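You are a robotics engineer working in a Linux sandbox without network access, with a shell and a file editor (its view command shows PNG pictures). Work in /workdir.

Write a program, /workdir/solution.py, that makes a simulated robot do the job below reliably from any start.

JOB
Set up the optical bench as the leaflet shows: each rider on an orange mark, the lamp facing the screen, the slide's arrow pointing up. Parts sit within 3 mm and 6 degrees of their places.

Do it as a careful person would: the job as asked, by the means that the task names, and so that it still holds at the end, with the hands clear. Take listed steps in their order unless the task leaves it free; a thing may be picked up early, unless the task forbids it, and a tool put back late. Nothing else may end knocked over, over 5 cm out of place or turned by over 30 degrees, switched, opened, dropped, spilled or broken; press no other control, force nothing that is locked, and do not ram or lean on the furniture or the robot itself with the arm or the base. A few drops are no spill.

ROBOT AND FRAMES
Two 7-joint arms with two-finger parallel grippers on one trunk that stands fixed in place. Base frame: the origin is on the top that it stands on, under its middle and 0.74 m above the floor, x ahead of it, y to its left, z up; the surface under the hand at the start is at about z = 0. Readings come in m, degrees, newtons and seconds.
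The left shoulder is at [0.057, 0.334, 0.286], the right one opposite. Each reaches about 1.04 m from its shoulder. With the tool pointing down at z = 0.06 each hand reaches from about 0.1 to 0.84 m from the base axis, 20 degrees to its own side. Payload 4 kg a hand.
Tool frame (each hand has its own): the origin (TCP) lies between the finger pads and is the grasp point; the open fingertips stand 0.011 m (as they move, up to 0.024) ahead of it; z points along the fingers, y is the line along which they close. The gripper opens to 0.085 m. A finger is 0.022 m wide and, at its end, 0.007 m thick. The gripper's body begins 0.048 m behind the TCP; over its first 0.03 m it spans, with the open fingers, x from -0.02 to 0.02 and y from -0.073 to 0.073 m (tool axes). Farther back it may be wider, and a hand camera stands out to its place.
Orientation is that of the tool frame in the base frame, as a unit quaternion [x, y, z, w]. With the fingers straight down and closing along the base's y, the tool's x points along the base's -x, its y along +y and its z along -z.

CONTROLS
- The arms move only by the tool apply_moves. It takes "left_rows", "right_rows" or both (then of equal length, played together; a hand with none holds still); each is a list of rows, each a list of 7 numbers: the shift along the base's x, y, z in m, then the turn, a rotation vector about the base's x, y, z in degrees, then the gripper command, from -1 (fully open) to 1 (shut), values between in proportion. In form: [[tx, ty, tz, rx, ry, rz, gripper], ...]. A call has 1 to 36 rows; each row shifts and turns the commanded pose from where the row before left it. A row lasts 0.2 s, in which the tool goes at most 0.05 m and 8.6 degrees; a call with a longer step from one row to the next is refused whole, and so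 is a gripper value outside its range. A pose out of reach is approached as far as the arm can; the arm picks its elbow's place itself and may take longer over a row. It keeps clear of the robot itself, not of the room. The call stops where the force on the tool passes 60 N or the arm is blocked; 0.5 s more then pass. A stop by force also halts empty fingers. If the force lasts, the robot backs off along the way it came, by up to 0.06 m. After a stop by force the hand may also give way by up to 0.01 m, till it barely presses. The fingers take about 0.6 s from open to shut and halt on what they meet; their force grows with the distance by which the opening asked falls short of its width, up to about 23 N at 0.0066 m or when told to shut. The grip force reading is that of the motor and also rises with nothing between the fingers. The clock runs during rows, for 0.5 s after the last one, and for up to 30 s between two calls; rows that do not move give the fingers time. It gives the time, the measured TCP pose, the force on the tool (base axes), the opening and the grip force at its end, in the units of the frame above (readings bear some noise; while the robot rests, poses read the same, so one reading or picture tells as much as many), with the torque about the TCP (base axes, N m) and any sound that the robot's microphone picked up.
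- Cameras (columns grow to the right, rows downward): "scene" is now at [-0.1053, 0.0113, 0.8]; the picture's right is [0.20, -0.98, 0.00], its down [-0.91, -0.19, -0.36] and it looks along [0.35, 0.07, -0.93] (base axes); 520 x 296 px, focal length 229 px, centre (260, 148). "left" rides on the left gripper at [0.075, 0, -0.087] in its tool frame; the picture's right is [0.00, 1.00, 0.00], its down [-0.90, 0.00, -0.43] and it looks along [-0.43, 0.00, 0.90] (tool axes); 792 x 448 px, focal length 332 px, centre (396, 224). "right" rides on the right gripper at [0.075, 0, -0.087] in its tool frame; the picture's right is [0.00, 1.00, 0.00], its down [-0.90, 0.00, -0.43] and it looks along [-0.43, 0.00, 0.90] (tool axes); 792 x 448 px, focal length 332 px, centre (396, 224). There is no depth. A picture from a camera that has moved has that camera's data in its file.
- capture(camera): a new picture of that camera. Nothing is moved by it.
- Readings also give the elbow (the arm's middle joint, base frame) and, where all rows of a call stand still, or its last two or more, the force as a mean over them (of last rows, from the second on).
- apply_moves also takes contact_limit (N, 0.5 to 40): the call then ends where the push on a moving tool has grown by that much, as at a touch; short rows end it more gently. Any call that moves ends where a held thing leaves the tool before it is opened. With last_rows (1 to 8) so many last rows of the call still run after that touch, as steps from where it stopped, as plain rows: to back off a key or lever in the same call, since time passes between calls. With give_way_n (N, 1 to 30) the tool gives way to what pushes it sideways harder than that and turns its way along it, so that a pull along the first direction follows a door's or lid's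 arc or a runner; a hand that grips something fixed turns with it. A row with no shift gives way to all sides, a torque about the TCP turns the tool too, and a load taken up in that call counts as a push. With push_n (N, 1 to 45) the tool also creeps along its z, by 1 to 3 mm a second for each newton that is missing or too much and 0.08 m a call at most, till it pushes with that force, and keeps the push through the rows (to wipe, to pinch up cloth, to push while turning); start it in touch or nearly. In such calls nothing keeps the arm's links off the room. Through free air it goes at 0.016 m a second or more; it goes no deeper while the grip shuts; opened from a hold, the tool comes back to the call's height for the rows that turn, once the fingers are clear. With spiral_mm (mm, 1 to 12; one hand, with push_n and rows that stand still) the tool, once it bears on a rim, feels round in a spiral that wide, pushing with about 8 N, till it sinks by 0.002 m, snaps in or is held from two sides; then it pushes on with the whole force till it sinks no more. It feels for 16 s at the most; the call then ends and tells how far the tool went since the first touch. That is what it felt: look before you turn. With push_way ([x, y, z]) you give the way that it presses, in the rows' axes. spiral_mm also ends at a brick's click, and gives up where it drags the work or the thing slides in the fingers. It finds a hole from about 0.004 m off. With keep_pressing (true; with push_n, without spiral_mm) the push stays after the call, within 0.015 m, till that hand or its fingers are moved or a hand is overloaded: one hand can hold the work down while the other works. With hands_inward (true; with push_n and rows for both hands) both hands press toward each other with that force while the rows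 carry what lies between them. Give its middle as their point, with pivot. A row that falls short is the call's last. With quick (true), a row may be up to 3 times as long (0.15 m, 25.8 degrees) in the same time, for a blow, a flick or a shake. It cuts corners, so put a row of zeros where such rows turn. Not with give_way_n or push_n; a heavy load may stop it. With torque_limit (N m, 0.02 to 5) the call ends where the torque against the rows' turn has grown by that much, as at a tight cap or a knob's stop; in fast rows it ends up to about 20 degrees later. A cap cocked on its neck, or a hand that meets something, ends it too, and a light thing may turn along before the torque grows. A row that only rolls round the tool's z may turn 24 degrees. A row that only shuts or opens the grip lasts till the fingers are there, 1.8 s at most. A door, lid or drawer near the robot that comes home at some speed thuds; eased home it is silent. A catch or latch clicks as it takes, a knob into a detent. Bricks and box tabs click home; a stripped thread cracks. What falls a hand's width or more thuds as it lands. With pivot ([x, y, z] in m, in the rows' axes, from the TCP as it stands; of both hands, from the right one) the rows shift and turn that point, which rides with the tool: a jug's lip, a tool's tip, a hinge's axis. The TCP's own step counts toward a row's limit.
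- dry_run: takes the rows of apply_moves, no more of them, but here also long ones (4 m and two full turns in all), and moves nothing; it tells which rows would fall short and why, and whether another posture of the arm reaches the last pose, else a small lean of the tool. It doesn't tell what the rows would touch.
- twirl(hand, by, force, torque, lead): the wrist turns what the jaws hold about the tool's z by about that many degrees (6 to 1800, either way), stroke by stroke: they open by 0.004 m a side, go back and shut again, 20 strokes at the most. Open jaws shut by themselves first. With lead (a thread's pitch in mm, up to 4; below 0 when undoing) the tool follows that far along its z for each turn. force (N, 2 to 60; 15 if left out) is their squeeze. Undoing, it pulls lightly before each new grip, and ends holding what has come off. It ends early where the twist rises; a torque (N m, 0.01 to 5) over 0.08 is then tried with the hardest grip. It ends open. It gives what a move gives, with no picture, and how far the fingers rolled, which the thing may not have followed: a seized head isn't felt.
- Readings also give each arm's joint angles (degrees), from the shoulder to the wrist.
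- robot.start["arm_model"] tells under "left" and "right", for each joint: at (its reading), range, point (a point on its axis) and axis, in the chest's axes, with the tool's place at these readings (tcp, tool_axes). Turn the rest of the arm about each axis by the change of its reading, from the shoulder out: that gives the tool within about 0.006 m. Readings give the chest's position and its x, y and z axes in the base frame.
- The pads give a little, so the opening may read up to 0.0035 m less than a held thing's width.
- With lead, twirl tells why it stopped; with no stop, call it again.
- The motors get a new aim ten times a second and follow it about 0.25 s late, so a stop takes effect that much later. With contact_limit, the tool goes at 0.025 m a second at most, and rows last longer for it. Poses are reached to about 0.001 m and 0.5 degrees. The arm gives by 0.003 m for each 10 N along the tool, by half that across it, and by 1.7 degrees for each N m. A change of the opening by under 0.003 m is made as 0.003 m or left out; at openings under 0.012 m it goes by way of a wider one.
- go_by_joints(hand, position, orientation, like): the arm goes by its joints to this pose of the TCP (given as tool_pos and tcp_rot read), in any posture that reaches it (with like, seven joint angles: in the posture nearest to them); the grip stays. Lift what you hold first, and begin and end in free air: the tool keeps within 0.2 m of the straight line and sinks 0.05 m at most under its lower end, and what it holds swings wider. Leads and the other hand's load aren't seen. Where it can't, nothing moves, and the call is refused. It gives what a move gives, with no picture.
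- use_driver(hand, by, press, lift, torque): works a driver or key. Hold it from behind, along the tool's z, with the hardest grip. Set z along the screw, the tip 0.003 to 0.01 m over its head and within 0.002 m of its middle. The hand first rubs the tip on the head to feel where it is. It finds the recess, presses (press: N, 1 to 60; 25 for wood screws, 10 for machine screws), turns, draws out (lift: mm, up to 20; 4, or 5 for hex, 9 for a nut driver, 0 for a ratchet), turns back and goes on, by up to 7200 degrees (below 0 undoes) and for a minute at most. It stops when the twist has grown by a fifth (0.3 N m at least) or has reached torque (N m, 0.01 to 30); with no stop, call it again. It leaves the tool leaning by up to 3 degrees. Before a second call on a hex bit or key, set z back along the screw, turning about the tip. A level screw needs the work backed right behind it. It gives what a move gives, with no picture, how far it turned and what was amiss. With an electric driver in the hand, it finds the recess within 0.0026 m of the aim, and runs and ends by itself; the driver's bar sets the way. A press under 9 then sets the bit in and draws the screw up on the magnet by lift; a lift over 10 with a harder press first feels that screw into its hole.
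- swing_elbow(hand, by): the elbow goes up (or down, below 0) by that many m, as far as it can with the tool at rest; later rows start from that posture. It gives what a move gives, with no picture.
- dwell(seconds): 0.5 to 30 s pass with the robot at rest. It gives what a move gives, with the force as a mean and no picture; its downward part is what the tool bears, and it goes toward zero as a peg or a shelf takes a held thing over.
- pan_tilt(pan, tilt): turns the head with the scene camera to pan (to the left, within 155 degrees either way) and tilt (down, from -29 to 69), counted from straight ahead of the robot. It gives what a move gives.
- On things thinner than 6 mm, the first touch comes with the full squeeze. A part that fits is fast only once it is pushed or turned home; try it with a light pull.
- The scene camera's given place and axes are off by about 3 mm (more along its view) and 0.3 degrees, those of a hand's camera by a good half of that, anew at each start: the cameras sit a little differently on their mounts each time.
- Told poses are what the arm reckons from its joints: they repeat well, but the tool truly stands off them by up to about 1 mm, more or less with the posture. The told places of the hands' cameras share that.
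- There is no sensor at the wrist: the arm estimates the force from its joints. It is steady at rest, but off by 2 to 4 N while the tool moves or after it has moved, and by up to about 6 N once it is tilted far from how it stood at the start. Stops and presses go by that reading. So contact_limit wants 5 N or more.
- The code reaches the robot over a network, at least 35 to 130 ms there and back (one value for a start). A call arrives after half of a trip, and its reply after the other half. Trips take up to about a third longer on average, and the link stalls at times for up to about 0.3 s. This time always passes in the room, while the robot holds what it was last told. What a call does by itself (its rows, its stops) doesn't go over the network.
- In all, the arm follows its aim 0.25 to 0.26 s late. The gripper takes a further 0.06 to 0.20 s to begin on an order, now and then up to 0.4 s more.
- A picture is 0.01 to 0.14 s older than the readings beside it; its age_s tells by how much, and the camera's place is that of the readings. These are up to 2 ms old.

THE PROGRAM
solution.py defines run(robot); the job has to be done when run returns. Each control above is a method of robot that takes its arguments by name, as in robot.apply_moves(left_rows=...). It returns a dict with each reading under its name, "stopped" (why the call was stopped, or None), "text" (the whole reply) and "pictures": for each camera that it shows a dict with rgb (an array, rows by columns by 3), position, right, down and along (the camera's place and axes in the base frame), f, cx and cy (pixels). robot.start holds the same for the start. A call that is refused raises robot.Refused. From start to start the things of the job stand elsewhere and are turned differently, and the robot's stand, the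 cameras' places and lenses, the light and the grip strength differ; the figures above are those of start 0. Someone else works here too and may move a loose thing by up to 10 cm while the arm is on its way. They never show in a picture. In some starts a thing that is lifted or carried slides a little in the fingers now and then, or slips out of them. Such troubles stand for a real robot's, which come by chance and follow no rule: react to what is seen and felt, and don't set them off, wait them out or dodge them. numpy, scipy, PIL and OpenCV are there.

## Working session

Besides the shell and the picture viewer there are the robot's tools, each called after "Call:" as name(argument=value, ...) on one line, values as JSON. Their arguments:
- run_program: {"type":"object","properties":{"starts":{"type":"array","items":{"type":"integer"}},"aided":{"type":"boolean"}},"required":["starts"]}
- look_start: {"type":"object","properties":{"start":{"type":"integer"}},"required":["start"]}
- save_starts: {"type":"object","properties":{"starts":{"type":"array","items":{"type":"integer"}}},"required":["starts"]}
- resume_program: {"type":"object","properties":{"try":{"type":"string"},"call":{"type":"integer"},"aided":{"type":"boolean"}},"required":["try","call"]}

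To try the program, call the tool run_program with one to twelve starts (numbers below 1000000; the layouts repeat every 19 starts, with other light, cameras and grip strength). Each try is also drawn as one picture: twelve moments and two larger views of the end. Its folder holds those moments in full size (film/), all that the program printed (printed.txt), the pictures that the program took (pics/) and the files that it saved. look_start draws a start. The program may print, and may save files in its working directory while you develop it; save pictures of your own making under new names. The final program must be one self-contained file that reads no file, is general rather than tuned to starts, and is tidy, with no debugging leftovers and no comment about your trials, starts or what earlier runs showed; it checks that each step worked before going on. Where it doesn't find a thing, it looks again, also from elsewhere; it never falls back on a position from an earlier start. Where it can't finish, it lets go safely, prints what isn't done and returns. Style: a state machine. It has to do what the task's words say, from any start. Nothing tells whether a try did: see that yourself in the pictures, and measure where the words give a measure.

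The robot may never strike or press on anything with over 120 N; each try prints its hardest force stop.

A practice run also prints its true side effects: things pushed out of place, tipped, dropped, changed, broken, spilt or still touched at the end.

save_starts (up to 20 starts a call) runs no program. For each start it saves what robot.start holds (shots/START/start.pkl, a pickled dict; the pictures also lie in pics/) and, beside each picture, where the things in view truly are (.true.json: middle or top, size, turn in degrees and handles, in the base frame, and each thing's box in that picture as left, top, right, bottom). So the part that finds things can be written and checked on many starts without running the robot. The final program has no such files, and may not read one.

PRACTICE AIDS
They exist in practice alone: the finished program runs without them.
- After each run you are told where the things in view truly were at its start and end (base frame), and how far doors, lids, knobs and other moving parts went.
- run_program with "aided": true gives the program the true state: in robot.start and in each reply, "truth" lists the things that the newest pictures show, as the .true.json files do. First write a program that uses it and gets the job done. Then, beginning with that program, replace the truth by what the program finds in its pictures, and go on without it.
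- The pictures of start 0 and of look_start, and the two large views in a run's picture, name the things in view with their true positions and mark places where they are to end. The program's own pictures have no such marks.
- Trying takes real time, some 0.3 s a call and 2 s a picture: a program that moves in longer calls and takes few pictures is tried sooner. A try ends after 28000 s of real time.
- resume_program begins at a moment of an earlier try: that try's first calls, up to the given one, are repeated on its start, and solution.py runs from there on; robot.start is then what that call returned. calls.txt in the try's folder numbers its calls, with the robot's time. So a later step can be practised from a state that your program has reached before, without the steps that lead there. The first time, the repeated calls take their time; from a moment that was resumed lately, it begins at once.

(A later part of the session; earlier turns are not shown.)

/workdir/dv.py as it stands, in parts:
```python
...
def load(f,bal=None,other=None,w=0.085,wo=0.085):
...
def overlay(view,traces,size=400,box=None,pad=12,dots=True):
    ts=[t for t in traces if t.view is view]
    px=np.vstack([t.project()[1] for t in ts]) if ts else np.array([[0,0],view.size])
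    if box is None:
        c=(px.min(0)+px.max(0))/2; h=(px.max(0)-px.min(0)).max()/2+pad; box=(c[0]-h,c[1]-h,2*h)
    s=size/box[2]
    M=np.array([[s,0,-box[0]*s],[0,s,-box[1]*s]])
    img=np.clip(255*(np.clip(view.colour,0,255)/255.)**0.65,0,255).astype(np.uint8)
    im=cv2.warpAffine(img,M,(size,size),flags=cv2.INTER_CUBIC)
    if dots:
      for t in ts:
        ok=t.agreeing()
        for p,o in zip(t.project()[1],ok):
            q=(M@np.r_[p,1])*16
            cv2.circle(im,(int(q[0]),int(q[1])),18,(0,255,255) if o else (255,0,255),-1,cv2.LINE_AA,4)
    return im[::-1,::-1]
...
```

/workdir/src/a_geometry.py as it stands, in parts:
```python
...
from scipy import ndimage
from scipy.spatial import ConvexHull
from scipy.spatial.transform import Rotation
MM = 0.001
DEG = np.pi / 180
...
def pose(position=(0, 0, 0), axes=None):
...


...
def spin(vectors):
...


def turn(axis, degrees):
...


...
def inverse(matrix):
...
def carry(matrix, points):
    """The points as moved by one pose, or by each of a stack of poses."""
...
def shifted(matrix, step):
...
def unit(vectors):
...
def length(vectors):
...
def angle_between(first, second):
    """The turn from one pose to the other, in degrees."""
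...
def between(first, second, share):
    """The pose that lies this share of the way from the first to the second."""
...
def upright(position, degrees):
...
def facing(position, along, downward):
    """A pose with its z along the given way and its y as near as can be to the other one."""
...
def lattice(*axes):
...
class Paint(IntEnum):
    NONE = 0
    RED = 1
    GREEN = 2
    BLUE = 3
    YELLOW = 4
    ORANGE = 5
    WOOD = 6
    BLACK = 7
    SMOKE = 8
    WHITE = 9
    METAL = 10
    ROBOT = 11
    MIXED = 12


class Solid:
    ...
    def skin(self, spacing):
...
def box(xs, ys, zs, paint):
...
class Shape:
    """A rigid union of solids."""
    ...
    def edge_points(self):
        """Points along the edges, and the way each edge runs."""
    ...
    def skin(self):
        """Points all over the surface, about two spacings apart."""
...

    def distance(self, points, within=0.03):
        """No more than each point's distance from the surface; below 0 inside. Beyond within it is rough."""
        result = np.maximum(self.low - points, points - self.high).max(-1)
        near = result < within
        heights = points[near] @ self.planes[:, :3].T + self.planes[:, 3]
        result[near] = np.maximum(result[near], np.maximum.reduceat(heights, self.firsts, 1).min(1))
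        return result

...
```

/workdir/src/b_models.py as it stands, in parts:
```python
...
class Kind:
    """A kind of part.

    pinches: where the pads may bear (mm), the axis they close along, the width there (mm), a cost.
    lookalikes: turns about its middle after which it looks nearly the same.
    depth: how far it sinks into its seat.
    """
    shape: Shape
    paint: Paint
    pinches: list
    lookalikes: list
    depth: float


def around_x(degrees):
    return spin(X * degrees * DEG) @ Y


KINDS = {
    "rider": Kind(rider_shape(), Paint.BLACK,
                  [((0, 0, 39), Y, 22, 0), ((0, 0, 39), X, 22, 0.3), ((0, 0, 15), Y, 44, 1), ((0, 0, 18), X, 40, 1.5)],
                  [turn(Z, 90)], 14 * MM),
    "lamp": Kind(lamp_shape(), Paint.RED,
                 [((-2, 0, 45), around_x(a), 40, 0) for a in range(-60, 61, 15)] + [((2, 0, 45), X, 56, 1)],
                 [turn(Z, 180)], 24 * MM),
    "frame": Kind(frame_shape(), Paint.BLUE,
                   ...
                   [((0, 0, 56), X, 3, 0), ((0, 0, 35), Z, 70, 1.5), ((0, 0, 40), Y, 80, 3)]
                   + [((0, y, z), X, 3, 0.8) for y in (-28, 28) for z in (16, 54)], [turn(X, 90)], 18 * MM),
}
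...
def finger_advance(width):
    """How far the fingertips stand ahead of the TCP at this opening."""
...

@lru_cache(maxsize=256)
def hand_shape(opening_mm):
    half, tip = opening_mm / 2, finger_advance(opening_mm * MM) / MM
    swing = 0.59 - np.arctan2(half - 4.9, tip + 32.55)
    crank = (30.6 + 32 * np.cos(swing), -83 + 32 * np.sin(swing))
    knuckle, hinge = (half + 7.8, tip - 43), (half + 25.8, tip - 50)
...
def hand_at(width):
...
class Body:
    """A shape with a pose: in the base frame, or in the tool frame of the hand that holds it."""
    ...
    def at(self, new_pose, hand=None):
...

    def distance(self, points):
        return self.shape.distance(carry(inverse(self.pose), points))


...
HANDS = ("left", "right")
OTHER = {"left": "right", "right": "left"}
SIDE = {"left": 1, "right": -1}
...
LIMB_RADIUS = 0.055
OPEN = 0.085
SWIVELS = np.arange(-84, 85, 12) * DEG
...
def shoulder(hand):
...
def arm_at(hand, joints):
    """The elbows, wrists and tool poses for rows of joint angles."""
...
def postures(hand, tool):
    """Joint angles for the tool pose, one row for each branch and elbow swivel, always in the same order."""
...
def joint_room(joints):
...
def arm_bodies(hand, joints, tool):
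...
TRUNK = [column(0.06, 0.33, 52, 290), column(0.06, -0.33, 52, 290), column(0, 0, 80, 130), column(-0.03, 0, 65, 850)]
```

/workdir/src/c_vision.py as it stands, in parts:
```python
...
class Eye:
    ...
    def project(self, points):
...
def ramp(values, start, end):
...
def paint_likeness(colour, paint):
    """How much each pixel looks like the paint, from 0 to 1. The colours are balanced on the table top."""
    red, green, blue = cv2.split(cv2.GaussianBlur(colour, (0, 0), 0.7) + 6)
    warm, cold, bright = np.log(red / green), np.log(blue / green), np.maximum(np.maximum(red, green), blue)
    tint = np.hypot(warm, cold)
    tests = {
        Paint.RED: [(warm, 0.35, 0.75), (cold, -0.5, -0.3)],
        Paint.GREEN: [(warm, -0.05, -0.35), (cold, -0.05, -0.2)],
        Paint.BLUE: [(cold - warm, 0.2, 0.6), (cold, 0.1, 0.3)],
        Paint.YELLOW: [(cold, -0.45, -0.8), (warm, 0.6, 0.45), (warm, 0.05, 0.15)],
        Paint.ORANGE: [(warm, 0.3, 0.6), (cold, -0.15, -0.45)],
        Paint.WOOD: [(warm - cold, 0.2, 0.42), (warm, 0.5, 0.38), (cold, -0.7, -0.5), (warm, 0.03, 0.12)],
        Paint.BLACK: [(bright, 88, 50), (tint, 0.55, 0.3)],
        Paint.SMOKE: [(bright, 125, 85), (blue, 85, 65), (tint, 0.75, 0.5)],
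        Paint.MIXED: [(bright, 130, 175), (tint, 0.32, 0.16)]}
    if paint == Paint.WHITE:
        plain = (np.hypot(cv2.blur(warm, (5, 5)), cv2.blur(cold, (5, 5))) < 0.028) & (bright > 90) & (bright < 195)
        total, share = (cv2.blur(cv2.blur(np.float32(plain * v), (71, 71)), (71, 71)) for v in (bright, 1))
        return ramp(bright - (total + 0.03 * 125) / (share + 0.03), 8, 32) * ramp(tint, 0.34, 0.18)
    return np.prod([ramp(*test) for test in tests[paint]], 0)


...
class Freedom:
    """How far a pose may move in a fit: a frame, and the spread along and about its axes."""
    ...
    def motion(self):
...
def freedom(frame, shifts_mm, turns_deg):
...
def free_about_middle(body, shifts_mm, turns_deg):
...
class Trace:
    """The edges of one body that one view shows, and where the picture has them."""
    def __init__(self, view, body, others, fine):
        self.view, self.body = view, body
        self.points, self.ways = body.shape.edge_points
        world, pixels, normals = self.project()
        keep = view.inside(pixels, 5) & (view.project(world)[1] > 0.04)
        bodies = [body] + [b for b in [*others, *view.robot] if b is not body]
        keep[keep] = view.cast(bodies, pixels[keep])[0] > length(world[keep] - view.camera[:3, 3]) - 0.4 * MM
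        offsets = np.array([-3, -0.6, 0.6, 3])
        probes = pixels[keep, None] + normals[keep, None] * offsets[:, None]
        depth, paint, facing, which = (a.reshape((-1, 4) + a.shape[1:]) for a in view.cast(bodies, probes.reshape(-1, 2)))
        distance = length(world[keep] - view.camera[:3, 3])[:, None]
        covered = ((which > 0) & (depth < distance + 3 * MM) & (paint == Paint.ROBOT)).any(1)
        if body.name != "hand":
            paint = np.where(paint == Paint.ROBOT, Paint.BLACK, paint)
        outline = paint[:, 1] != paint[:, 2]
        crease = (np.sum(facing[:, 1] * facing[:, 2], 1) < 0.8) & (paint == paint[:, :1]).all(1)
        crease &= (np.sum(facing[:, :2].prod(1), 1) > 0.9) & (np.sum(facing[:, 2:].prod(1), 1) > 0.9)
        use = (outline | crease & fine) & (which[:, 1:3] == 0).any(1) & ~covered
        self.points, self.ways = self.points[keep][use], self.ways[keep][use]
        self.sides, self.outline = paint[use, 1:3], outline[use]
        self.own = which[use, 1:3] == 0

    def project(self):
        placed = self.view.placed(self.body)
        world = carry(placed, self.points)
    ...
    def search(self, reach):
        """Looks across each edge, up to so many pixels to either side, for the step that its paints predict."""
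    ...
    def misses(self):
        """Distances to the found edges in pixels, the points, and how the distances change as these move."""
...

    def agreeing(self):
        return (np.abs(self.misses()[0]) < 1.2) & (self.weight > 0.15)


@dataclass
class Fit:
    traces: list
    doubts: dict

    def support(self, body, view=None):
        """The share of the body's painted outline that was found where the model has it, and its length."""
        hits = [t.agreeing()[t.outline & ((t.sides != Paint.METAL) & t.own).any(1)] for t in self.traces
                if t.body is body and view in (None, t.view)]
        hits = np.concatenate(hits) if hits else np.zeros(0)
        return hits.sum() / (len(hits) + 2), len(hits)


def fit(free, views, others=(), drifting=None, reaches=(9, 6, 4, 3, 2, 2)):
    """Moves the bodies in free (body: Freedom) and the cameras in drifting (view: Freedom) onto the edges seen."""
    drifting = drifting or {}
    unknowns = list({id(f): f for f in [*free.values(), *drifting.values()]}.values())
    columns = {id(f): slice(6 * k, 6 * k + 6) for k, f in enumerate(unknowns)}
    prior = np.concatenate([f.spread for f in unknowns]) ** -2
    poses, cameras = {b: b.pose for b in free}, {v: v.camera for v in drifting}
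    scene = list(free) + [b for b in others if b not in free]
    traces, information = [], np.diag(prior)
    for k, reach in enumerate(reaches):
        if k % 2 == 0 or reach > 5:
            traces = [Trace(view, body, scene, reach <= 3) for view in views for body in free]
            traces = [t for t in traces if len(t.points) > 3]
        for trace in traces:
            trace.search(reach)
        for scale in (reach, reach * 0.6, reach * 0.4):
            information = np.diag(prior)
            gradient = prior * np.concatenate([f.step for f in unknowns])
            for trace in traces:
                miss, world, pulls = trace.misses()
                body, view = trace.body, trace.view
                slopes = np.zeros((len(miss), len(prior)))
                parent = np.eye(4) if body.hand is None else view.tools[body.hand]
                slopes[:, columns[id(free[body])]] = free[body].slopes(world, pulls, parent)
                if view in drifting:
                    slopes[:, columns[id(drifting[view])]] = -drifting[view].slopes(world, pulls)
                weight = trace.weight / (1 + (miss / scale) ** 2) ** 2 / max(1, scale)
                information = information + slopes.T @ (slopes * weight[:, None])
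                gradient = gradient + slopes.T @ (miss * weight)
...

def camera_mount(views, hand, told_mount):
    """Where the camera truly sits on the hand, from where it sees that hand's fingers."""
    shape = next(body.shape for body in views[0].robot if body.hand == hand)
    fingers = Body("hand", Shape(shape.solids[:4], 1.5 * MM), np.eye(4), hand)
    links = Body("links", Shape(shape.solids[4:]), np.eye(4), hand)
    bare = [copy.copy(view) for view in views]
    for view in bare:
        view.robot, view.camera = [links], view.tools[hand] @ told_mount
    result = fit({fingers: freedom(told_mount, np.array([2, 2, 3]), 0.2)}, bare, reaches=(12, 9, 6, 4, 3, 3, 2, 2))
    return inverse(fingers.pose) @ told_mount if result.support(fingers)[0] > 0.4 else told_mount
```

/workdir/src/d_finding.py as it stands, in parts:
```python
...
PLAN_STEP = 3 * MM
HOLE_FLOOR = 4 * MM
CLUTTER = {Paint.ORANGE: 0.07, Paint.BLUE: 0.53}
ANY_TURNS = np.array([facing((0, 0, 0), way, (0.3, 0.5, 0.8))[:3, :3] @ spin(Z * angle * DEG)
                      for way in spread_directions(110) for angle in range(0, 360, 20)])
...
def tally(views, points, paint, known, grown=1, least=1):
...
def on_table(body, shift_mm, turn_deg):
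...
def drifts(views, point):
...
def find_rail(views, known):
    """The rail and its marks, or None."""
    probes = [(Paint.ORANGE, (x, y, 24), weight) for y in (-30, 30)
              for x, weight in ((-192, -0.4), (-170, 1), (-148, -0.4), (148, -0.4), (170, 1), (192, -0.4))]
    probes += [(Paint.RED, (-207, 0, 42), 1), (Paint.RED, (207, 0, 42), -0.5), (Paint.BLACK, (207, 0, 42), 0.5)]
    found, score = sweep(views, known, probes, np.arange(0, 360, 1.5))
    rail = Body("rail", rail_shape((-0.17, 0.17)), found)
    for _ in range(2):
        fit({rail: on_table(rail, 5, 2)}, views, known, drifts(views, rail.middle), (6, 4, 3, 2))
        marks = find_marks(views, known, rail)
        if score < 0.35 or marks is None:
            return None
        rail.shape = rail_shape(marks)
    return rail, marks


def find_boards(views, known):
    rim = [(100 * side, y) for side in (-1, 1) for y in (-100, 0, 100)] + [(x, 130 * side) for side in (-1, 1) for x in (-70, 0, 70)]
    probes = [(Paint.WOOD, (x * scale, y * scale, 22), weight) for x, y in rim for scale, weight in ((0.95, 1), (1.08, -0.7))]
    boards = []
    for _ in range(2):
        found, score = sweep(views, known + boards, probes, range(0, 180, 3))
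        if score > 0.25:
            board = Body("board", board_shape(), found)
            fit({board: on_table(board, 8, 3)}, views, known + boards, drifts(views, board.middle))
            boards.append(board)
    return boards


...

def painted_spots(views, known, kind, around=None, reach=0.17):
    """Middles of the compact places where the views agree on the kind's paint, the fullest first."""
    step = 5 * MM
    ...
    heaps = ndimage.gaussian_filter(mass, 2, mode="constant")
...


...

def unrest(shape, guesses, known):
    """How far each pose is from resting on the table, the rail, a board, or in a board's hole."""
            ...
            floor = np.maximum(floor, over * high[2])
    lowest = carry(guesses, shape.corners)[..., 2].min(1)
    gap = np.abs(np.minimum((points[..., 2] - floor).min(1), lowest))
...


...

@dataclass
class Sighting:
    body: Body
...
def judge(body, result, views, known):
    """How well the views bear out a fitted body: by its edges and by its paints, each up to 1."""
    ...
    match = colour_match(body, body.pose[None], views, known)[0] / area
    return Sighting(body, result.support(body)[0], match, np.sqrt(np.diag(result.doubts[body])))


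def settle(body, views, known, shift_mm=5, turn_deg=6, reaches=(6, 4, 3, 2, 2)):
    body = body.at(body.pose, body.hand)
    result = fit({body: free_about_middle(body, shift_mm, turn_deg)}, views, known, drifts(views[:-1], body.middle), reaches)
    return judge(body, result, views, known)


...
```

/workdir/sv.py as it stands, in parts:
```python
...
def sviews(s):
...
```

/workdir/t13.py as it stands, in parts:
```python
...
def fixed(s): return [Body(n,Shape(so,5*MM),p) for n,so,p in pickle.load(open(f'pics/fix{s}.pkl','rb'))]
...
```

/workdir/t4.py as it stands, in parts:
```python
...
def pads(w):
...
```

View /workdir/pics/a.png

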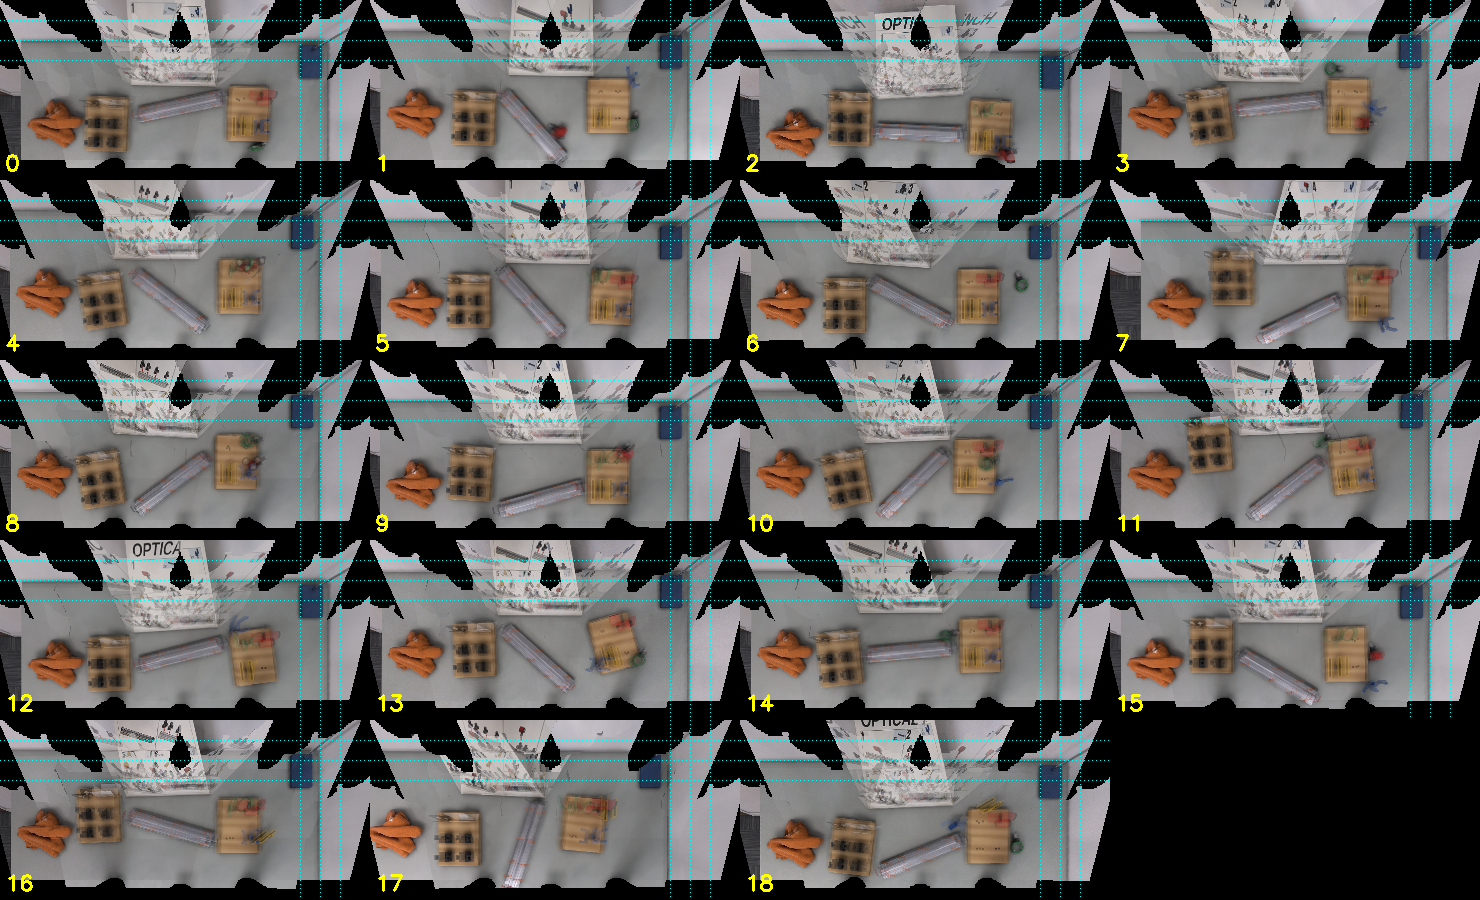

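```bash
cd /workdir && python - <<'E'
s=open('src/a_geometry.py').read()
s=s.replace("    MIXED = 12\n","    MIXED = 12\n    TABLE = 13\n")
open('src/a_geometry.py','w').write(s)

s=open('src/c_vision.py').read()
s=s.replace('''    if paint == Paint.WHITE:
        plain = (np.hypot(cv2.blur(warm, (5, 5)), cv2.blur(cold, (5, 5))) < 0.028) & (bright > 90) & (bright < 195)
''','''    if paint in (Paint.TABLE, Paint.WHITE):
        tinge = np.hypot(cv2.blur(warm, (5, 5)), cv2.blur(cold, (5, 5)))
        if paint == Paint.TABLE:
            return ramp(tinge, 0.065, 0.03)
        plain = (tinge < 0.028) & (bright > 90) & (bright < 195)
''')
a=s.index('@dataclass\nclass Fit:'); b=s.index('def camera_mount')
s=s[:a]+'''class Fit:
    """Moves the bodies in free (body: Freedom) and the cameras in drifting (view: Freedom) onto the edges seen."""

    def __init__(self, free, views, others=(), drifting=None):
        self.free, self.views, self.drifting = free, views, drifting or {}
        self.scene = [*free, *(body for body in others if body not in free)]
        self.unknowns = list(dict.fromkeys([*free.values(), *self.drifting.values()]))
        self.columns = {f: slice(6 * k, 6 * k + 6) for k, f in enumerate(self.unknowns)}
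        self.prior = np.concatenate([f.spread for f in self.unknowns]) ** -2
        self.traces, self.information = [], np.diag(self.prior)

    def trace(self, fine):
        traces = [Trace(view, body, self.scene, fine) for view in self.views for body in self.free]
        self.traces = [trace for trace in traces if len(trace.points) > 3]

    def weigh(self, scale):
        """Gathers what the traces tell, and returns the step that fits them best."""
        self.information = np.diag(self.prior)
        gradient = self.prior * np.concatenate([f.step for f in self.unknowns])
        for trace in self.traces:
            miss, world, pulls = trace.misses()
            body, view = trace.body, trace.view
            slopes = np.zeros((len(miss), len(self.prior)))
            parent = np.eye(4) if body.hand is None else view.tools[body.hand]
            slopes[:, self.columns[self.free[body]]] = self.free[body].slopes(world, pulls, parent)
            if view in self.drifting:
                slopes[:, self.columns[self.drifting[view]]] = -self.drifting[view].slopes(world, pulls)
            weight = trace.weight / (1 + (miss / scale) ** 2) ** 2 / max(1, scale)
            self.information += slopes.T @ (slopes * weight[:, None])
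            gradient += slopes.T @ (miss * weight)
        return np.linalg.solve(self.information, -gradient)

    def run(self, reaches=(9, 6, 4, 3, 2, 2)):
        before, cameras = {b: b.pose for b in self.free}, {v: v.camera for v in self.drifting}
        for k, reach in enumerate(reaches):
            if k % 2 == 0 or reach > 5:
                self.trace(reach <= 3)
            for trace in self.traces:
                trace.search(reach)
            for scale in (reach, reach * 0.6, reach * 0.4):
                change = self.weigh(scale)
                for f in self.unknowns:
                    f.step = f.step + change[self.columns[f]]
                for body, f in self.free.items():
                    body.pose = f.motion() @ before[body]
                for view, f in self.drifting.items():
                    view.camera = f.motion() @ cameras[view]
        for trace in self.traces:
            trace.agrees = (np.abs(trace.misses()[0]) < 1.2) & (trace.weight > 0.15)
        for view, camera in cameras.items():
            view.camera = camera
        return self

    def foresee(self):
        """What a fit would tell if these cameras saw the bodies where they are believed to be."""
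        self.trace(False)
        for trace in self.traces:
            _, trace.found, trace.normals = trace.project()
            dark = np.isin(trace.sides, (Paint.BLACK, Paint.SMOKE)).all(1)
            trace.weight = np.where(trace.painted, 0.3, 0.05) * ~dark
        self.weigh(1)
        return self

    def doubt(self, body, relative_to=None):
        """Standard deviations along and about the axes of the body's Freedom."""
        rows = np.eye(len(self.prior))[self.columns[self.free[body]]]
        if relative_to is not None:
            rows = rows - np.eye(len(self.prior))[self.columns[self.free[relative_to]]]
        return np.sqrt(np.diag(rows @ np.linalg.solve(self.information, rows.T)))

    def support(self, body, view=None):
        """The share of the body's painted outline that was found where the model has it."""
        hits = [t.agrees[t.painted] for t in self.traces if t.body is body and view in (None, t.view)]
        return sum(map(np.sum, hits)) / (sum(map(len, hits)) + 2)


'''+s[b:]
s=s.replace('''
    def agreeing(self):
        return (np.abs(self.misses()[0]) < 1.2) & (self.weight > 0.15)
''','')
s=s.replace('''        self.own = which[use, 1:3] == 0
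''','''        self.own = which[use, 1:3] == 0
        self.painted = self.outline & (self.own & (self.sides != Paint.METAL)).any(1)
        self.found = self.normals = self.weight = self.agrees = None
''')
s=s.replace("result = fit({fingers: freedom(told_mount, np.array([2, 2, 3]), 0.2)}, bare, reaches=(12, 9, 6, 4, 3, 3, 2, 2))","result = Fit({fingers: freedom(told_mount, np.array([2, 2, 3]), 0.2)}, bare).run((12, 9, 6, 4, 3, 3, 2, 2))")
s=s.replace("result.support(fingers)[0]","result.support(fingers)")
open('src/c_vision.py','w').write(s)

s=open('src/d_finding.py').read()
s=s.replace("fit({rail: on_table(rail, 5, 2)}, views, known, drifts(views, rail.middle), (6, 4, 3, 2))","Fit({rail: on_table(rail, 5, 2)}, views, known, drifts(views, rail.middle)).run((6, 4, 3, 2))")
s=s.replace("fit({board: on_table(board, 8, 3)}, views, known + boards, drifts(views, board.middle))","Fit({board: on_table(board, 8, 3)}, views, known + boards, drifts(views, board.middle)).run()")
s=s.replace("result = fit({body: free_about_middle(body, shift_mm, turn_deg)}, views, known, drifts(views[:-1], body.middle), reaches)\n    return judge(body, result, views, known)",
 "result = Fit({body: free_about_middle(body, shift_mm, turn_deg)}, views, known, drifts(views[:-1], body.middle))\n    return judge(body, result.run(reaches), views, known)")
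s=s.replace("result.support(body)[0], match, np.sqrt(np.diag(result.doubts[body])))","result.support(body), match, result.doubt(body))")
s=s.replace('''def painted_spots(''','''def find_walls(views, known):
    """Walls are taken to rise wherever the table top ends, ahead of the robot and to its right."""
    walls = []
    for heading, across in ((0, np.arange(-0.55, 0.6, 0.01)), (-90, np.arange(0.1, 0.55, 0.01))):
        frame, outward = turn(Z, heading), np.arange(0.45, 0.9, 0.005)
        votes = tally(views, carry(frame, lattice(outward, across, [0])[:, :, 0]), Paint.TABLE, known)
        edge = outward[np.cumsum(votes.sum(1)).argmax()]
        walls.append(Body("wall", Shape([box((edge / MM, 1200), (-1000, 1000), (0, 1200), Paint.MIXED)]), frame))
    return walls


def painted_spots(''')
a=s.index('def unrest('); b=s.index('    lowest = carry(guesses')
s=s[:a]+'''def floor_under(points, known, rim):
    """The height of the table, board or rail under each point, with the outlines widened by rim."""
    floor = np.zeros(points.shape[:-1])
    for body in (b for b in known if b.name in SUPPORTS):
        local = carry(inverse(body.pose), points)
        for high in (solid.corners.max(0) for solid in body.shape.solids[:2]):
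            floor = np.maximum(floor, (np.abs(local[..., :2]) < high[:2] + rim).all(-1) * high[2])
    return floor


def unrest(shape, guesses, known):
    """How far each pose is from resting on the table, the rail, a board, or in a board's hole."""
    points = carry(guesses, shape.skin[::1 + len(shape.skin) // 200])
    floor = floor_under(points, known, -3 * MM)
'''+s[b:]
s=s.replace("HOLE_FLOOR = 4 * MM\n","HOLE_FLOOR = 4 * MM\nSUPPORTS = (\"board\", \"rail\")\n")
open('src/d_finding.py','w').write(s)

s=open('src/b_models.py').read()
s=s.replace('''    depth: how far it sinks into its seat.
''','''    depth: how far it sinks into its seat.
    twins: turns about its middle after which it serves just as well.
''').replace('''    depth: float

''','''    depth: float
    twins: tuple = (turn(Z, 180),)

    def relabellings(self):
        middle = pose(self.shape.middle)
        return [np.eye(4)] + [middle @ twin @ inverse(middle) for twin in self.twins]

''',1)
s=s.replace("[turn(Z, 180)], 24 * MM),","[turn(Z, 180)], 24 * MM, ()),").replace("[turn(X, 90)], 18 * MM),","[turn(X, 90)], 18 * MM,\n                   (turn(X, 180), turn(Y, 180), turn(Z, 180))),")
s=s.replace('''    def distance(self, points):
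        return self.shape.distance(carry(inverse(self.pose), points))
''','''    def distance(self, points, within=0.03):
        return self.shape.distance(carry(inverse(self.pose), points), within)
''')
s=s.replace('''@lru_cache(maxsize=256)
def hand_points(opening_mm):
    """The hand's surface: closely spaced at the fingers, thinned out farther back."""
    points = hand_shape(opening_mm).skin
''','''def hand_points(width):
    return thinned_hand(round(width / MM))


@lru_cache(maxsize=None)
def thinned_hand(opening_mm):
    """The hand's surface: closely spaced at the fingers, thinned out farther back."""
    points = hand_shape(opening_mm).skin
''')
open('src/b_models.py','w').write(s)
s=open('dv.py').read().replace("ok=t.agreeing()","ok=t.agrees"); open('dv.py','w').write(s)
E
cat > src/e_planning.py <<'E'


# ---------------------------------------------------------------- planning

TRAVEL_FLOOR = 0.105
TRAVEL_MARGIN = 0.025
BACK_OFF = 0.045
DOWNWARD = turn(Y, 180)
REST = {hand: pose((0.33, 0.36 * SIDE[hand], 0.33)) @ DOWNWARD for hand in HANDS}


def clearance(points, obstacles, radius=0.0, floor=0.0):
    """The least distance of each row of points, or of balls round them, from the obstacles and a level floor."""
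    least = points[..., 2].min(-1) - floor
    flat = points.reshape(-1, 3)
    middle, half = (flat.max(0) + flat.min(0)) / 2, (flat.max(0) - flat.min(0)) / 2
    for body in obstacles:
        local, axes = carry(inverse(body.pose), middle), np.abs(body.pose[:3, :3])
        if np.max(np.maximum(body.shape.low - local, local - body.shape.high) - half @ axes) < 0.03 + radius:
            least = np.minimum(least, body.distance(points, 0.03 + radius).min(-1))
    return least - radius


def arm_clearance(hand, joints, obstacles):
    elbows, wrists, tools = arm_at(hand, joints)
    limbs = [(shoulder(hand), elbows, (0.6, 0.8)), (elbows, wrists, (0, 0.2, 0.4, 0.6, 0.8)),
             (wrists, tools[:, :3, 3], (0, 0.18, 0.36))]
    balls = np.stack([start + (end - start) * share for start, end, shares in limbs for share in shares], 1)
    return clearance(balls, obstacles, LIMB_RADIUS)


def best_postures(hand, tools, obstacles, joints_now):
    """One easy posture that serves for all of these tool poses: its joint angles at each, and its cost."""
    joints = np.array([postures(hand, tool) for tool in tools])
    room = joint_room(joints).min(0)
    usable = (room[:, [0, 1, 2, 4, 5, 6]].min(1) > 9) & (room[:, 3] > 2.5)
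    usable &= np.abs(np.diff(joints, axis=0)).max((0, 2), initial=0) < 45
    costs = np.tile(SWIVELS, 4) ** 2 * 0.5 + np.sum(ramp(room, 25, 5) ** 2, 1) * 0.6
    costs += length(joints[0] - joints_now) / 350
    for k in sorted(np.nonzero(usable)[0], key=lambda k: costs[k])[:8]:
        if arm_clearance(hand, joints[:, k], obstacles).min() > 0.015:
            return joints[:, k], costs[k]
    return None, np.inf


def lean(tool):
    """How far the fingers point away from straight down, in degrees."""
    return np.arccos(np.clip(-tool[2, 2], -1, 1)) / DEG


def lean_cost(tool):
    return (lean(tool) / 60) ** 2


def backed(tool, distance):
    return tool @ pose((0, 0, -distance))


def bite(shape, tool, width):
    """How deep the part's faces lie within the outline of both pads."""
    points = carry(inverse(tool), np.vstack([shape.edge_points[0], shape.skin]))
    across, behind = np.abs(points[:, 0]), finger_advance(width) - points[:, 2]
    depth = np.minimum.reduce([11 * MM - across, behind, 37 * MM - behind, (behind - across + 8.5 * MM) * 0.7])
    return min(np.max(depth[np.abs(points[:, 1] * side - width / 2) < 0.7 * MM], initial=0) for side in (-1, 1))


@dataclass(eq=False)
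class Grasp:
    """The tool's pose in a part's frame, the part's width there, and a cost."""
    tool: np.ndarray
    width: float
    cost: float


@lru_cache(maxsize=None)
def grasps(name):
    kind, found = KINDS[name], []
    for point, axis, width, cost in kind.pinches:
        frame, width = facing(np.array(point) * MM, np.cross(axis, X if abs(axis[0]) < 0.5 else Y), axis), width * MM
        for angle, roll in itertools.product(range(0, 360, 15), (0, 180)):
            for depth in (12 * MM, 6 * MM):
                tool = frame @ turn(Y, angle) @ turn(Z, roll) @ pose((0, 0, depth - finger_advance(width)))
                opened = carry(tool, hand_points(min(width + 8 * MM, OPEN)))
                if kind.shape.distance(opened).min() > 1.5 * MM:
                    found.append(Grasp(tool, width, cost + 0.2 * (depth < 10 * MM)))
    return found


@dataclass(eq=False)
class Visit:
    """How one hand comes to a part and leaves it: open by way of hover and above, shut by way of raised."""
    hand: str
    tool: np.ndarray
    width: float
    opening: float
    hover: np.ndarray
    above: np.ndarray
    raised: np.ndarray
    joints: np.ndarray = None
    cost: float = 0.0

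    def poses(self):
        return [self.above, self.hover, self.tool, self.raised]


def open_hand_room(tool, width, part, obstacles, margin):
    """The widest useful opening at which the hand reaches the tool pose, and how near it passes other things."""
    path = np.array([backed(tool, distance) for distance in (0, 0.008, 0.018, 0.03, BACK_OFF)])
    for gap in (10 * MM, 6.5 * MM, 4 * MM):
        opening = min(width + 2 * gap, OPEN)
        points = carry(path, hand_points(opening))
        least = clearance(points, obstacles, floor=-1).min()
        if least > margin + (gap > 5 * MM) * MM and part.distance(points).min() > 1.5 * MM:
            return opening, least, gap
    return None, 0, 0


def plan_visit(hand, part, tool, width, obstacles, joints_now, margin):
    """A Visit to the part with the tool at this pose, or None if something is in the way or out of reach."""
    shut, hover = hand_points(width), backed(tool, BACK_OFF)
    low = min(carry(part.pose, part.shape.corners)[:, 2].min(), carry(tool, shut)[:, 2].min())
    rise = max(TRAVEL_FLOOR - low, KINDS[part.name].depth + 0.035)
    above = shifted(hover, Z * max(TRAVEL_FLOOR - carry(hover, shut)[:, 2].min(), 0.03))
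    visit = Visit(hand, tool, width, OPEN, hover, above, shifted(tool, Z * rise))
    if not (joint_room(postures(hand, tool)).min(1) > 2.5).any() or carry(tool, shut)[:, 2].min() < 0:
        return None
    things = [body for body in obstacles if body.name not in SUPPORTS]
    supports = [body for body in obstacles if body.name in SUPPORTS]
    visit.opening, least, gap = open_hand_room(tool, width, part, things, margin)
    if visit.opening is None:
        return None
    opened, lifts = hand_points(visit.opening), np.arange(0, rise, 0.012)
    upward = np.array([between(hover, above, share) for share in (0.25, 0.5, 0.75, 1)])
    touching = np.vstack([carry(tool, shut), carry(tool, opened), carry(backed(tool, 0.015), opened), carry(hover, opened)])
    least = min(least, clearance(carry(tool, shut) + lifts[:, None, None] * Z, things, floor=-1).min(),
                clearance(carry(upward, opened), obstacles + [part]).min())
    if least < margin or clearance(touching, supports) < 0.2 * MM:
        return None
    if clearance(carry(part.pose, part.shape.skin) + lifts[3:, None, None] * Z, things).min() < 0:
        return None
    if min(clearance(carry(visit.raised, shut), things), clearance(carry(above, opened), things)) < 3 * margin:
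        return None
    visit.joints, cost = best_postures(hand, visit.poses(), obstacles, joints_now)
    visit.cost = cost + 1.5 * ramp(least, 0.014, 0) ** 2 + (10 * MM - gap) * 80
    return None if visit.joints is None else visit


def clear_of_floor(tool, width, obstacles):
    """The tool pose, raised as far as it takes for the fingers to stay above what the part lies on."""
    tips = [hand_points(opening) for opening in (width, min(width + 8 * MM, OPEN))]
    tips = carry(tool, np.vstack([points[points[:, 2] > -0.01] for points in tips]))
    return shifted(tool, Z * max(0, np.max(floor_under(tips, obstacles, 0) - tips[:, 2]) + 1.0 * MM))


def takings(parts, obstacles):
    """The part, tool pose, width and cost of each grasp that bites well enough on the parts as they lie."""
    for part in parts:
        for grasp in grasps(part.name):
            tool = part.pose @ grasp.tool
            if lean(tool) < 92:
                tool = clear_of_floor(tool, grasp.width, obstacles)
                depth = bite(part.shape, inverse(part.pose) @ tool, grasp.width)
                if depth > 1.3 * MM:
                    yield part, tool, grasp.width, grasp.cost + lean_cost(tool) + 3 * ramp(depth, 6 * MM, 1 * MM)


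def cheapest(options, extra):
    """From (least cost, option) pairs, the result of extra(option) whose cost in all is lowest."""
    best, lowest = None, np.inf
    for cost, option in sorted(options, key=lambda pair: pair[0]):
        if cost > lowest - 0.35:
            break
        result = extra(option)
        if result is not None and cost + result[0] < lowest:
            best, lowest = result[1], cost + result[0]
    return best, lowest


class Planner:
    """Plans for one step of the job, among the things as they are known now."""

    def __init__(self, things, goal, joints):
        self.things, self.goal, self.joints = things, goal, joints

    def obstacles(self, hand, without=None):
        resting = rest_posture(OTHER[hand])
        other = arm_bodies(OTHER[hand], resting, REST[OTHER[hand]]) + [Body("hand", hand_at(OPEN), REST[OTHER[hand]])]
        return [body for body in self.things if body is not without] + TRUNK + other

    def placings(self, held):
        """The ways to name the held part's pose that serve alike, each with the tool pose that seats it."""
        for twin in KINDS[held.name].relabellings():
            tool = self.goal @ inverse(held.pose @ twin)
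            if lean(tool) < 97:
                yield held.at(held.pose @ twin, held.hand), tool

    def placing(self, held, width, margin, joints=None, without=None):
        """The cost, the held part and the Visit of the best way to seat it, or None."""
        joints, obstacles = self.joints[held.hand] if joints is None else joints, self.obstacles(held.hand, without)
        ways = [(body, plan_visit(held.hand, body.at(self.goal), tool, width, obstacles, joints, margin))
                for body, tool in self.placings(held)]
        ways = [(visit.cost + lean_cost(visit.tool), body, visit) for body, visit in ways if visit]
        return min(ways, key=lambda way: way[0], default=None)

    def picking(self, parts, margin, shunned):
        """The part to take and the Visit to it; straight to its seat if that can be, else by way of the other hand."""
        def visit(hand, part, tool, width):
            found = plan_visit(hand, part, tool, width, self.obstacles(hand, part), self.joints[hand], margin)
            return found, part.at(inverse(tool) @ part.pose, hand)

        def direct(option):
            found, held = visit(*option[:4])
            seating = found and self.placing(held, found.width, margin, found.joints[-1], option[1])
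            return (found.cost + seating[0] - option[4], (option[1], found)) if seating else None

        def passed_on(option):
            found, held = visit(*option[:4])
            meeting = found and self.hand_over(held, found.width, margin, option[1])
            return (found.cost, (option[1], found)) if meeting else None

        options = []
        for part, tool, width, cost in takings(parts, self.things):
            cost += 2 * sum(angle_between(tool, other) < 25 and length(tool[:3, 3] - other[:3, 3]) < 0.02 for other in shunned)
            seating = min((lean_cost(t) for _, t in self.placings(part.at(inverse(tool) @ part.pose))), default=np.inf)
            options += [(cost, (hand, part, tool, width, seating)) for hand in HANDS]
        best, cost = cheapest([(cost + o[4], o) for cost, o in options if cost + o[4] < 12], direct)
        if cost > 8:
            other, other_cost = cheapest(options, passed_on)
            best = other if other_cost + 4 < cost else best
        return best

    def hand_over(self, held, width, margin, without=None):
        """The giver's tool pose and joint angles, and the taker's Visit, for a grip that lets the taker seat the part."""
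        taker, own = OTHER[held.hand], []
        for opening, back in itertools.product((width, min(width + 0.014, OPEN)), (0, 0.02, BACK_OFF)):
            own.append(Body("hand", hand_at(opening), pose((0, 0, -back * (opening > width)))))

        def meeting(grasp):
            tool = held.pose @ grasp.tool
            opening, least, _ = open_hand_room(tool, grasp.width, held, own, margin + 1.5 * MM)
            taken = held.at(inverse(grasp.tool), taker)
            seating = opening and self.placing(taken, grasp.width, margin, None, without)
            found = seating and self.meeting_place(held, width, tool, grasp.width, opening, without)
            return (found[0] + seating[2].cost + ramp(least, 0.012, 0), found[1]) if found else None

        options = [(grasp.cost + lean_cost(tool), grasp) for grasp in grasps(held.name)
                   for _, tool in self.placings(held.at(inverse(grasp.tool)))]
        return cheapest(options, meeting)[0]

    def meeting_place(self, held, width, relative, taken_width, opening, without):
        giver, taker = held.hand, OTHER[held.hand]
        things = [body for body in self.things if body is not without] + TRUNK
        pair = facing(held.middle, relative[:3, 2] - Z, relative[:3, 2] + Z + 0.01 * X)
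        level = facing((0, 0, 0), Y * SIDE[giver], -Z)

        def arms(place):
            given = place @ inverse(pair)
            tool = given @ relative
            visit = Visit(taker, tool, taken_width, opening, backed(tool, BACK_OFF), backed(tool, 2 * BACK_OFF), tool)
            own, own_cost = best_postures(giver, [given, backed(given, 0.07)], things, self.joints[giver])
            if own is None:
                return None
            arm = arm_bodies(giver, own[0], given)
            visit.joints, cost = best_postures(taker, visit.poses(), things + arm, self.joints[taker])
            points = [carry(given, hand_points(width)), carry(visit.above, hand_points(opening)), carry(tool, hand_points(opening))]
            if visit.joints is None or clearance(np.vstack(points), things, floor=TRAVEL_FLOOR) < TRAVEL_MARGIN:
                return None
            return own_cost + cost, (own_cost + cost, (given, own[0], visit))

        places = [(abs(pitch) / 60 + abs(yaw) / 60 + abs(y) * 3 + z + 1, pose((x, y, z)) @ turn(Z, yaw) @ turn(Y, pitch) @ level)
                  for x, y, z in itertools.product((0.28, 0.36), (0, -0.12, 0.12), (0.22, 0.32))
                  for pitch in range(-120, 121, 30) for yaw in (0, -30, 30)]
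        return cheapest(places, arms)[0]


@lru_cache(maxsize=None)
def rest_posture(hand):
    return best_postures(hand, [REST[hand]], [], np.array([0, 20, 0, 90, 0, 70, 140]))[0][0]


def viewpoints(hand, target, mount, obstacles, joints_now, distances, heights):
    """Tool poses from which the hand's camera looks at the target: (cost, direction from the target, pose, joints)."""
    found, points = [], hand_points(OPEN)[::3]
    for bearing, height in itertools.product(range(0, 360, 20), heights):
        way, choices = spin(Z * bearing * DEG) @ spin(-Y * height * DEG) @ X, []
        for distance, roll in itertools.product(distances, (1, -1)):
            tool = facing(target + way * distance, -way, Z * roll) @ turn(X, -7) @ inverse(mount)
            if (joint_room(postures(hand, tool)).min(1) > 2.5).any():
                if clearance(carry(tool, points), obstacles, floor=TRAVEL_FLOOR - TRAVEL_MARGIN) > TRAVEL_MARGIN:
                    joints, cost = best_postures(hand, [tool], obstacles, joints_now)
                    choices += [] if joints is None else [(cost + 6 * (distance - distances[0]), way, tool, joints[0])]
        found += sorted(choices, key=lambda choice: choice[0])[:1]
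    return sorted(found, key=lambda choice: choice[0])


def plan_route(hand, joints, tool, goal_joints, load, obstacles, barred):
    """Postures, the last being the goal, between which the arm can swing its joints straight; or None.

    load: points of the hand and what it holds, in the tool frame. barred: how many legs to pass over first.
    """
    offset = tool[:3, 3] - arm_at(hand, joints)[2][0, :3, 3]

    def room(rows, offsets):
        tools = arm_at(hand, rows)[2]
        tools[:, :3, 3] += offsets
        least = clearance(carry(tools, load), obstacles, floor=TRAVEL_FLOOR - TRAVEL_MARGIN)
        return np.minimum(least, arm_clearance(hand, rows, obstacles)), tools[:, :3, 3]

    @lru_cache(maxsize=None)
    def free(first, second):
        shares = np.linspace(0, 1, 3 + int(np.abs(stops[second] - stops[first]).max() / 2.5))[:, None]
        least, places = room(stops[first] + (stops[second] - stops[first]) * shares, (1 - shares) * offset * (first == 0))
        needed = np.full(len(least), TRAVEL_MARGIN)
        for end in [0] * (first == 0) + [-1] * (second == 1):
            needed = np.minimum(needed, least[end] - 2 * MM + 0.15 * length(places - places[end]))
        chord = unit(places[-1] - places[0])
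        straying = length(np.cross(places - places[0], chord)).max()
        return (least >= needed).all() and straying < 0.16 and places[:, 2].min() > places[[0, -1], 2].min() - 0.035

    stops, random = [joints, goal_joints, rest_posture(hand)], np.random.default_rng(barred)
    if not barred and free(0, 1):
        return [goal_joints]
    for share, rise, scatter in itertools.product((0, 0.25, 0.5, 0.75, 1), (0.04, 0.1, 0.18), (0, 0.06, 0.12)):
        blend = joints + (goal_joints - joints) * share
        choices = postures(hand, shifted(arm_at(hand, blend)[2][0], Z * rise + random.normal(size=3) * (scatter, scatter, 0)))
        choices = choices[joint_room(choices).min(1) > 6]
        if len(choices):
            stop = choices[length(choices - blend).argmin()]
            stops += [stop] if room(stop, 0)[0][0] > TRAVEL_MARGIN else []
    spans = length(np.array(stops)[:, None] - np.array(stops)) + 15 + barred * 20 * random.random((len(stops),) * 2)
    spans[0, 1] = np.inf
    while True:
        spent, before = csgraph.dijkstra(np.where(np.isinf(spans), 0, spans), indices=0, return_predecessors=True)
        if np.isinf(spent[1]):
            return None
        path = [1]
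        while path[0] != 0:
            path.insert(0, before[path[0]])
        blocked = next((leg for leg in zip(path, path[1:]) if not free(*leg)), None)
        if blocked is None:
            return [stops[k] for k in path[1:]]
        spans[blocked] = np.inf
E
sed -i 's/^from scipy.spatial import ConvexHull/from scipy.sparse import csgraph\nfrom scipy.spatial import ConvexHull/' src/a_geometry.py
python build.py; cat > t17.py <<'E'
from t13 import *
import sys
def world(s):
    known=fixed(s); f=f'pics/walls{s}.pkl'
    try: W=pickle.load(open(f,'rb'))
    except Exception:
        vs,truth=sviews(s); W=[(b.name,b.shape.solids,b.pose) for b in find_walls(vs,known)]; pickle.dump(W,open(f,'wb'))
    known+=[Body(n,Shape(so),p) for n,so,p in W]
    for b in known:
        if b.name in('rail','board'): b.pose=upright((*b.pose[:2,3],0),np.degrees(np.arctan2(b.pose[1,0],b.pose[0,0])))
    parts=[Body(n,KINDS[n].shape,p) for n,p in pickle.load(open(f'pics/parts{s}.pkl','rb'))]
    for b in parts:
        if b.name=='rider': b.pose[2,3]=0.022
    return known,parts
STEPS=[('rider',k,28) for k in range(4)]+[(n,k,78) for k,n in enumerate(('lamp','frame','lens','clip'))]+[('slide',1,98),('screen',3,92)]
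if __name__=='__main__':
 for s in map(int,sys.argv[1:]):
    known,parts=world(s); rail=known[1]; t0=time.time(); out=[]
    J={h:rest_posture(h) for h in HANDS}; seated=[]
    for n,k,z in STEPS:
        goal=rail.pose@pose(((-0.17,-0.095,0.02,0.17)[k],0,z*MM)); cand=[p for p in parts if p.name==n]
        if not cand: continue
        pl=Planner(known+parts+seated,goal,J); t=time.time(); r=pl.picking(cand,3*MM,[])
        if r is None: out.append(f'{n}:NONE'); p=cand[0]
        else:
            p,v=r; held=p.at(inverse(v.tool)@p.pose,v.hand); se=pl.placing(held,v.width,3*MM,v.joints[-1],p)
            ob=pl.obstacles(v.hand); load=hand_points(v.opening)[::3]
            r1=plan_route(v.hand,J[v.hand],REST[v.hand],v.joints[0],load,ob,0)
            r2=se and plan_route(v.hand,v.joints[-1],v.raised,se[2].joints[-1],np.vstack([load,carry(held.pose,p.shape.skin[::3])]),pl.obstacles(v.hand,p),0)
            out.append('%s:%s w%.0f %.0f>%s r%s%s'%(n[:3],v.hand[0],v.width/MM,lean(v.tool),'%.0f'%lean(se[2].tool) if se else 'HO',r1 and len(r1),r2 and len(r2))+(' T%.0f'%(time.time()-t) if time.time()-t>5 else ''))
        parts.remove(p); seated.append(p.at(goal))
    print(s,'%.0fs'%(time.time()-t0),'%.2f %.2f'%(known[-2].shape.low[0],known[-1].shape.low[0]),' | '.join(out),flush=True)
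E
time timeout 550 python t17.py 0 1
```

```text
Traceback (most recent call last):
  File "/workdir/t17.py", line 29, in <module>
    r2=se and plan_route(v.hand,v.joints[-1],v.raised,se[2].joints[-1],np.vstack([load,carry(held.pose,p.shape.skin[::3])]),pl.obstacles(v.hand,p),0)
              ~~~~~~~~~~^^^^^^^^^^^^^^^^^^^^^^^^^^^^^^^^^^^^^^^^^^^^^^^^^^^^^^^^^^^^^^^^^^^^^^^^^^^^^^^^^^^^^^^^^^^^^^^^^^^^^^^^^^^^^^^^^^^^^^^^^^^^^
  File "/workdir/sol.py", line 1457, in plan_route
    blocked = next((leg for leg in zip(path, path[1:]) if not free(*leg)), None)
  File "/workdir/sol.py", line 1457, in <genexpr>
    blocked = next((leg for leg in zip(path, path[1:]) if not free(*leg)), None)
                                                              ~~~~^^^^^^
  File "/workdir/sol.py", line 1432, in free
    for end in [0] * (first == 0) + [-1] * (second == 1):
               ~~~~^~~~~~~~~~~~~~
TypeError: can't multiply sequence by non-int of type 'numpy.bool'

real	0m6.623s
user	0m7.062s
sys	0m0.290s
```

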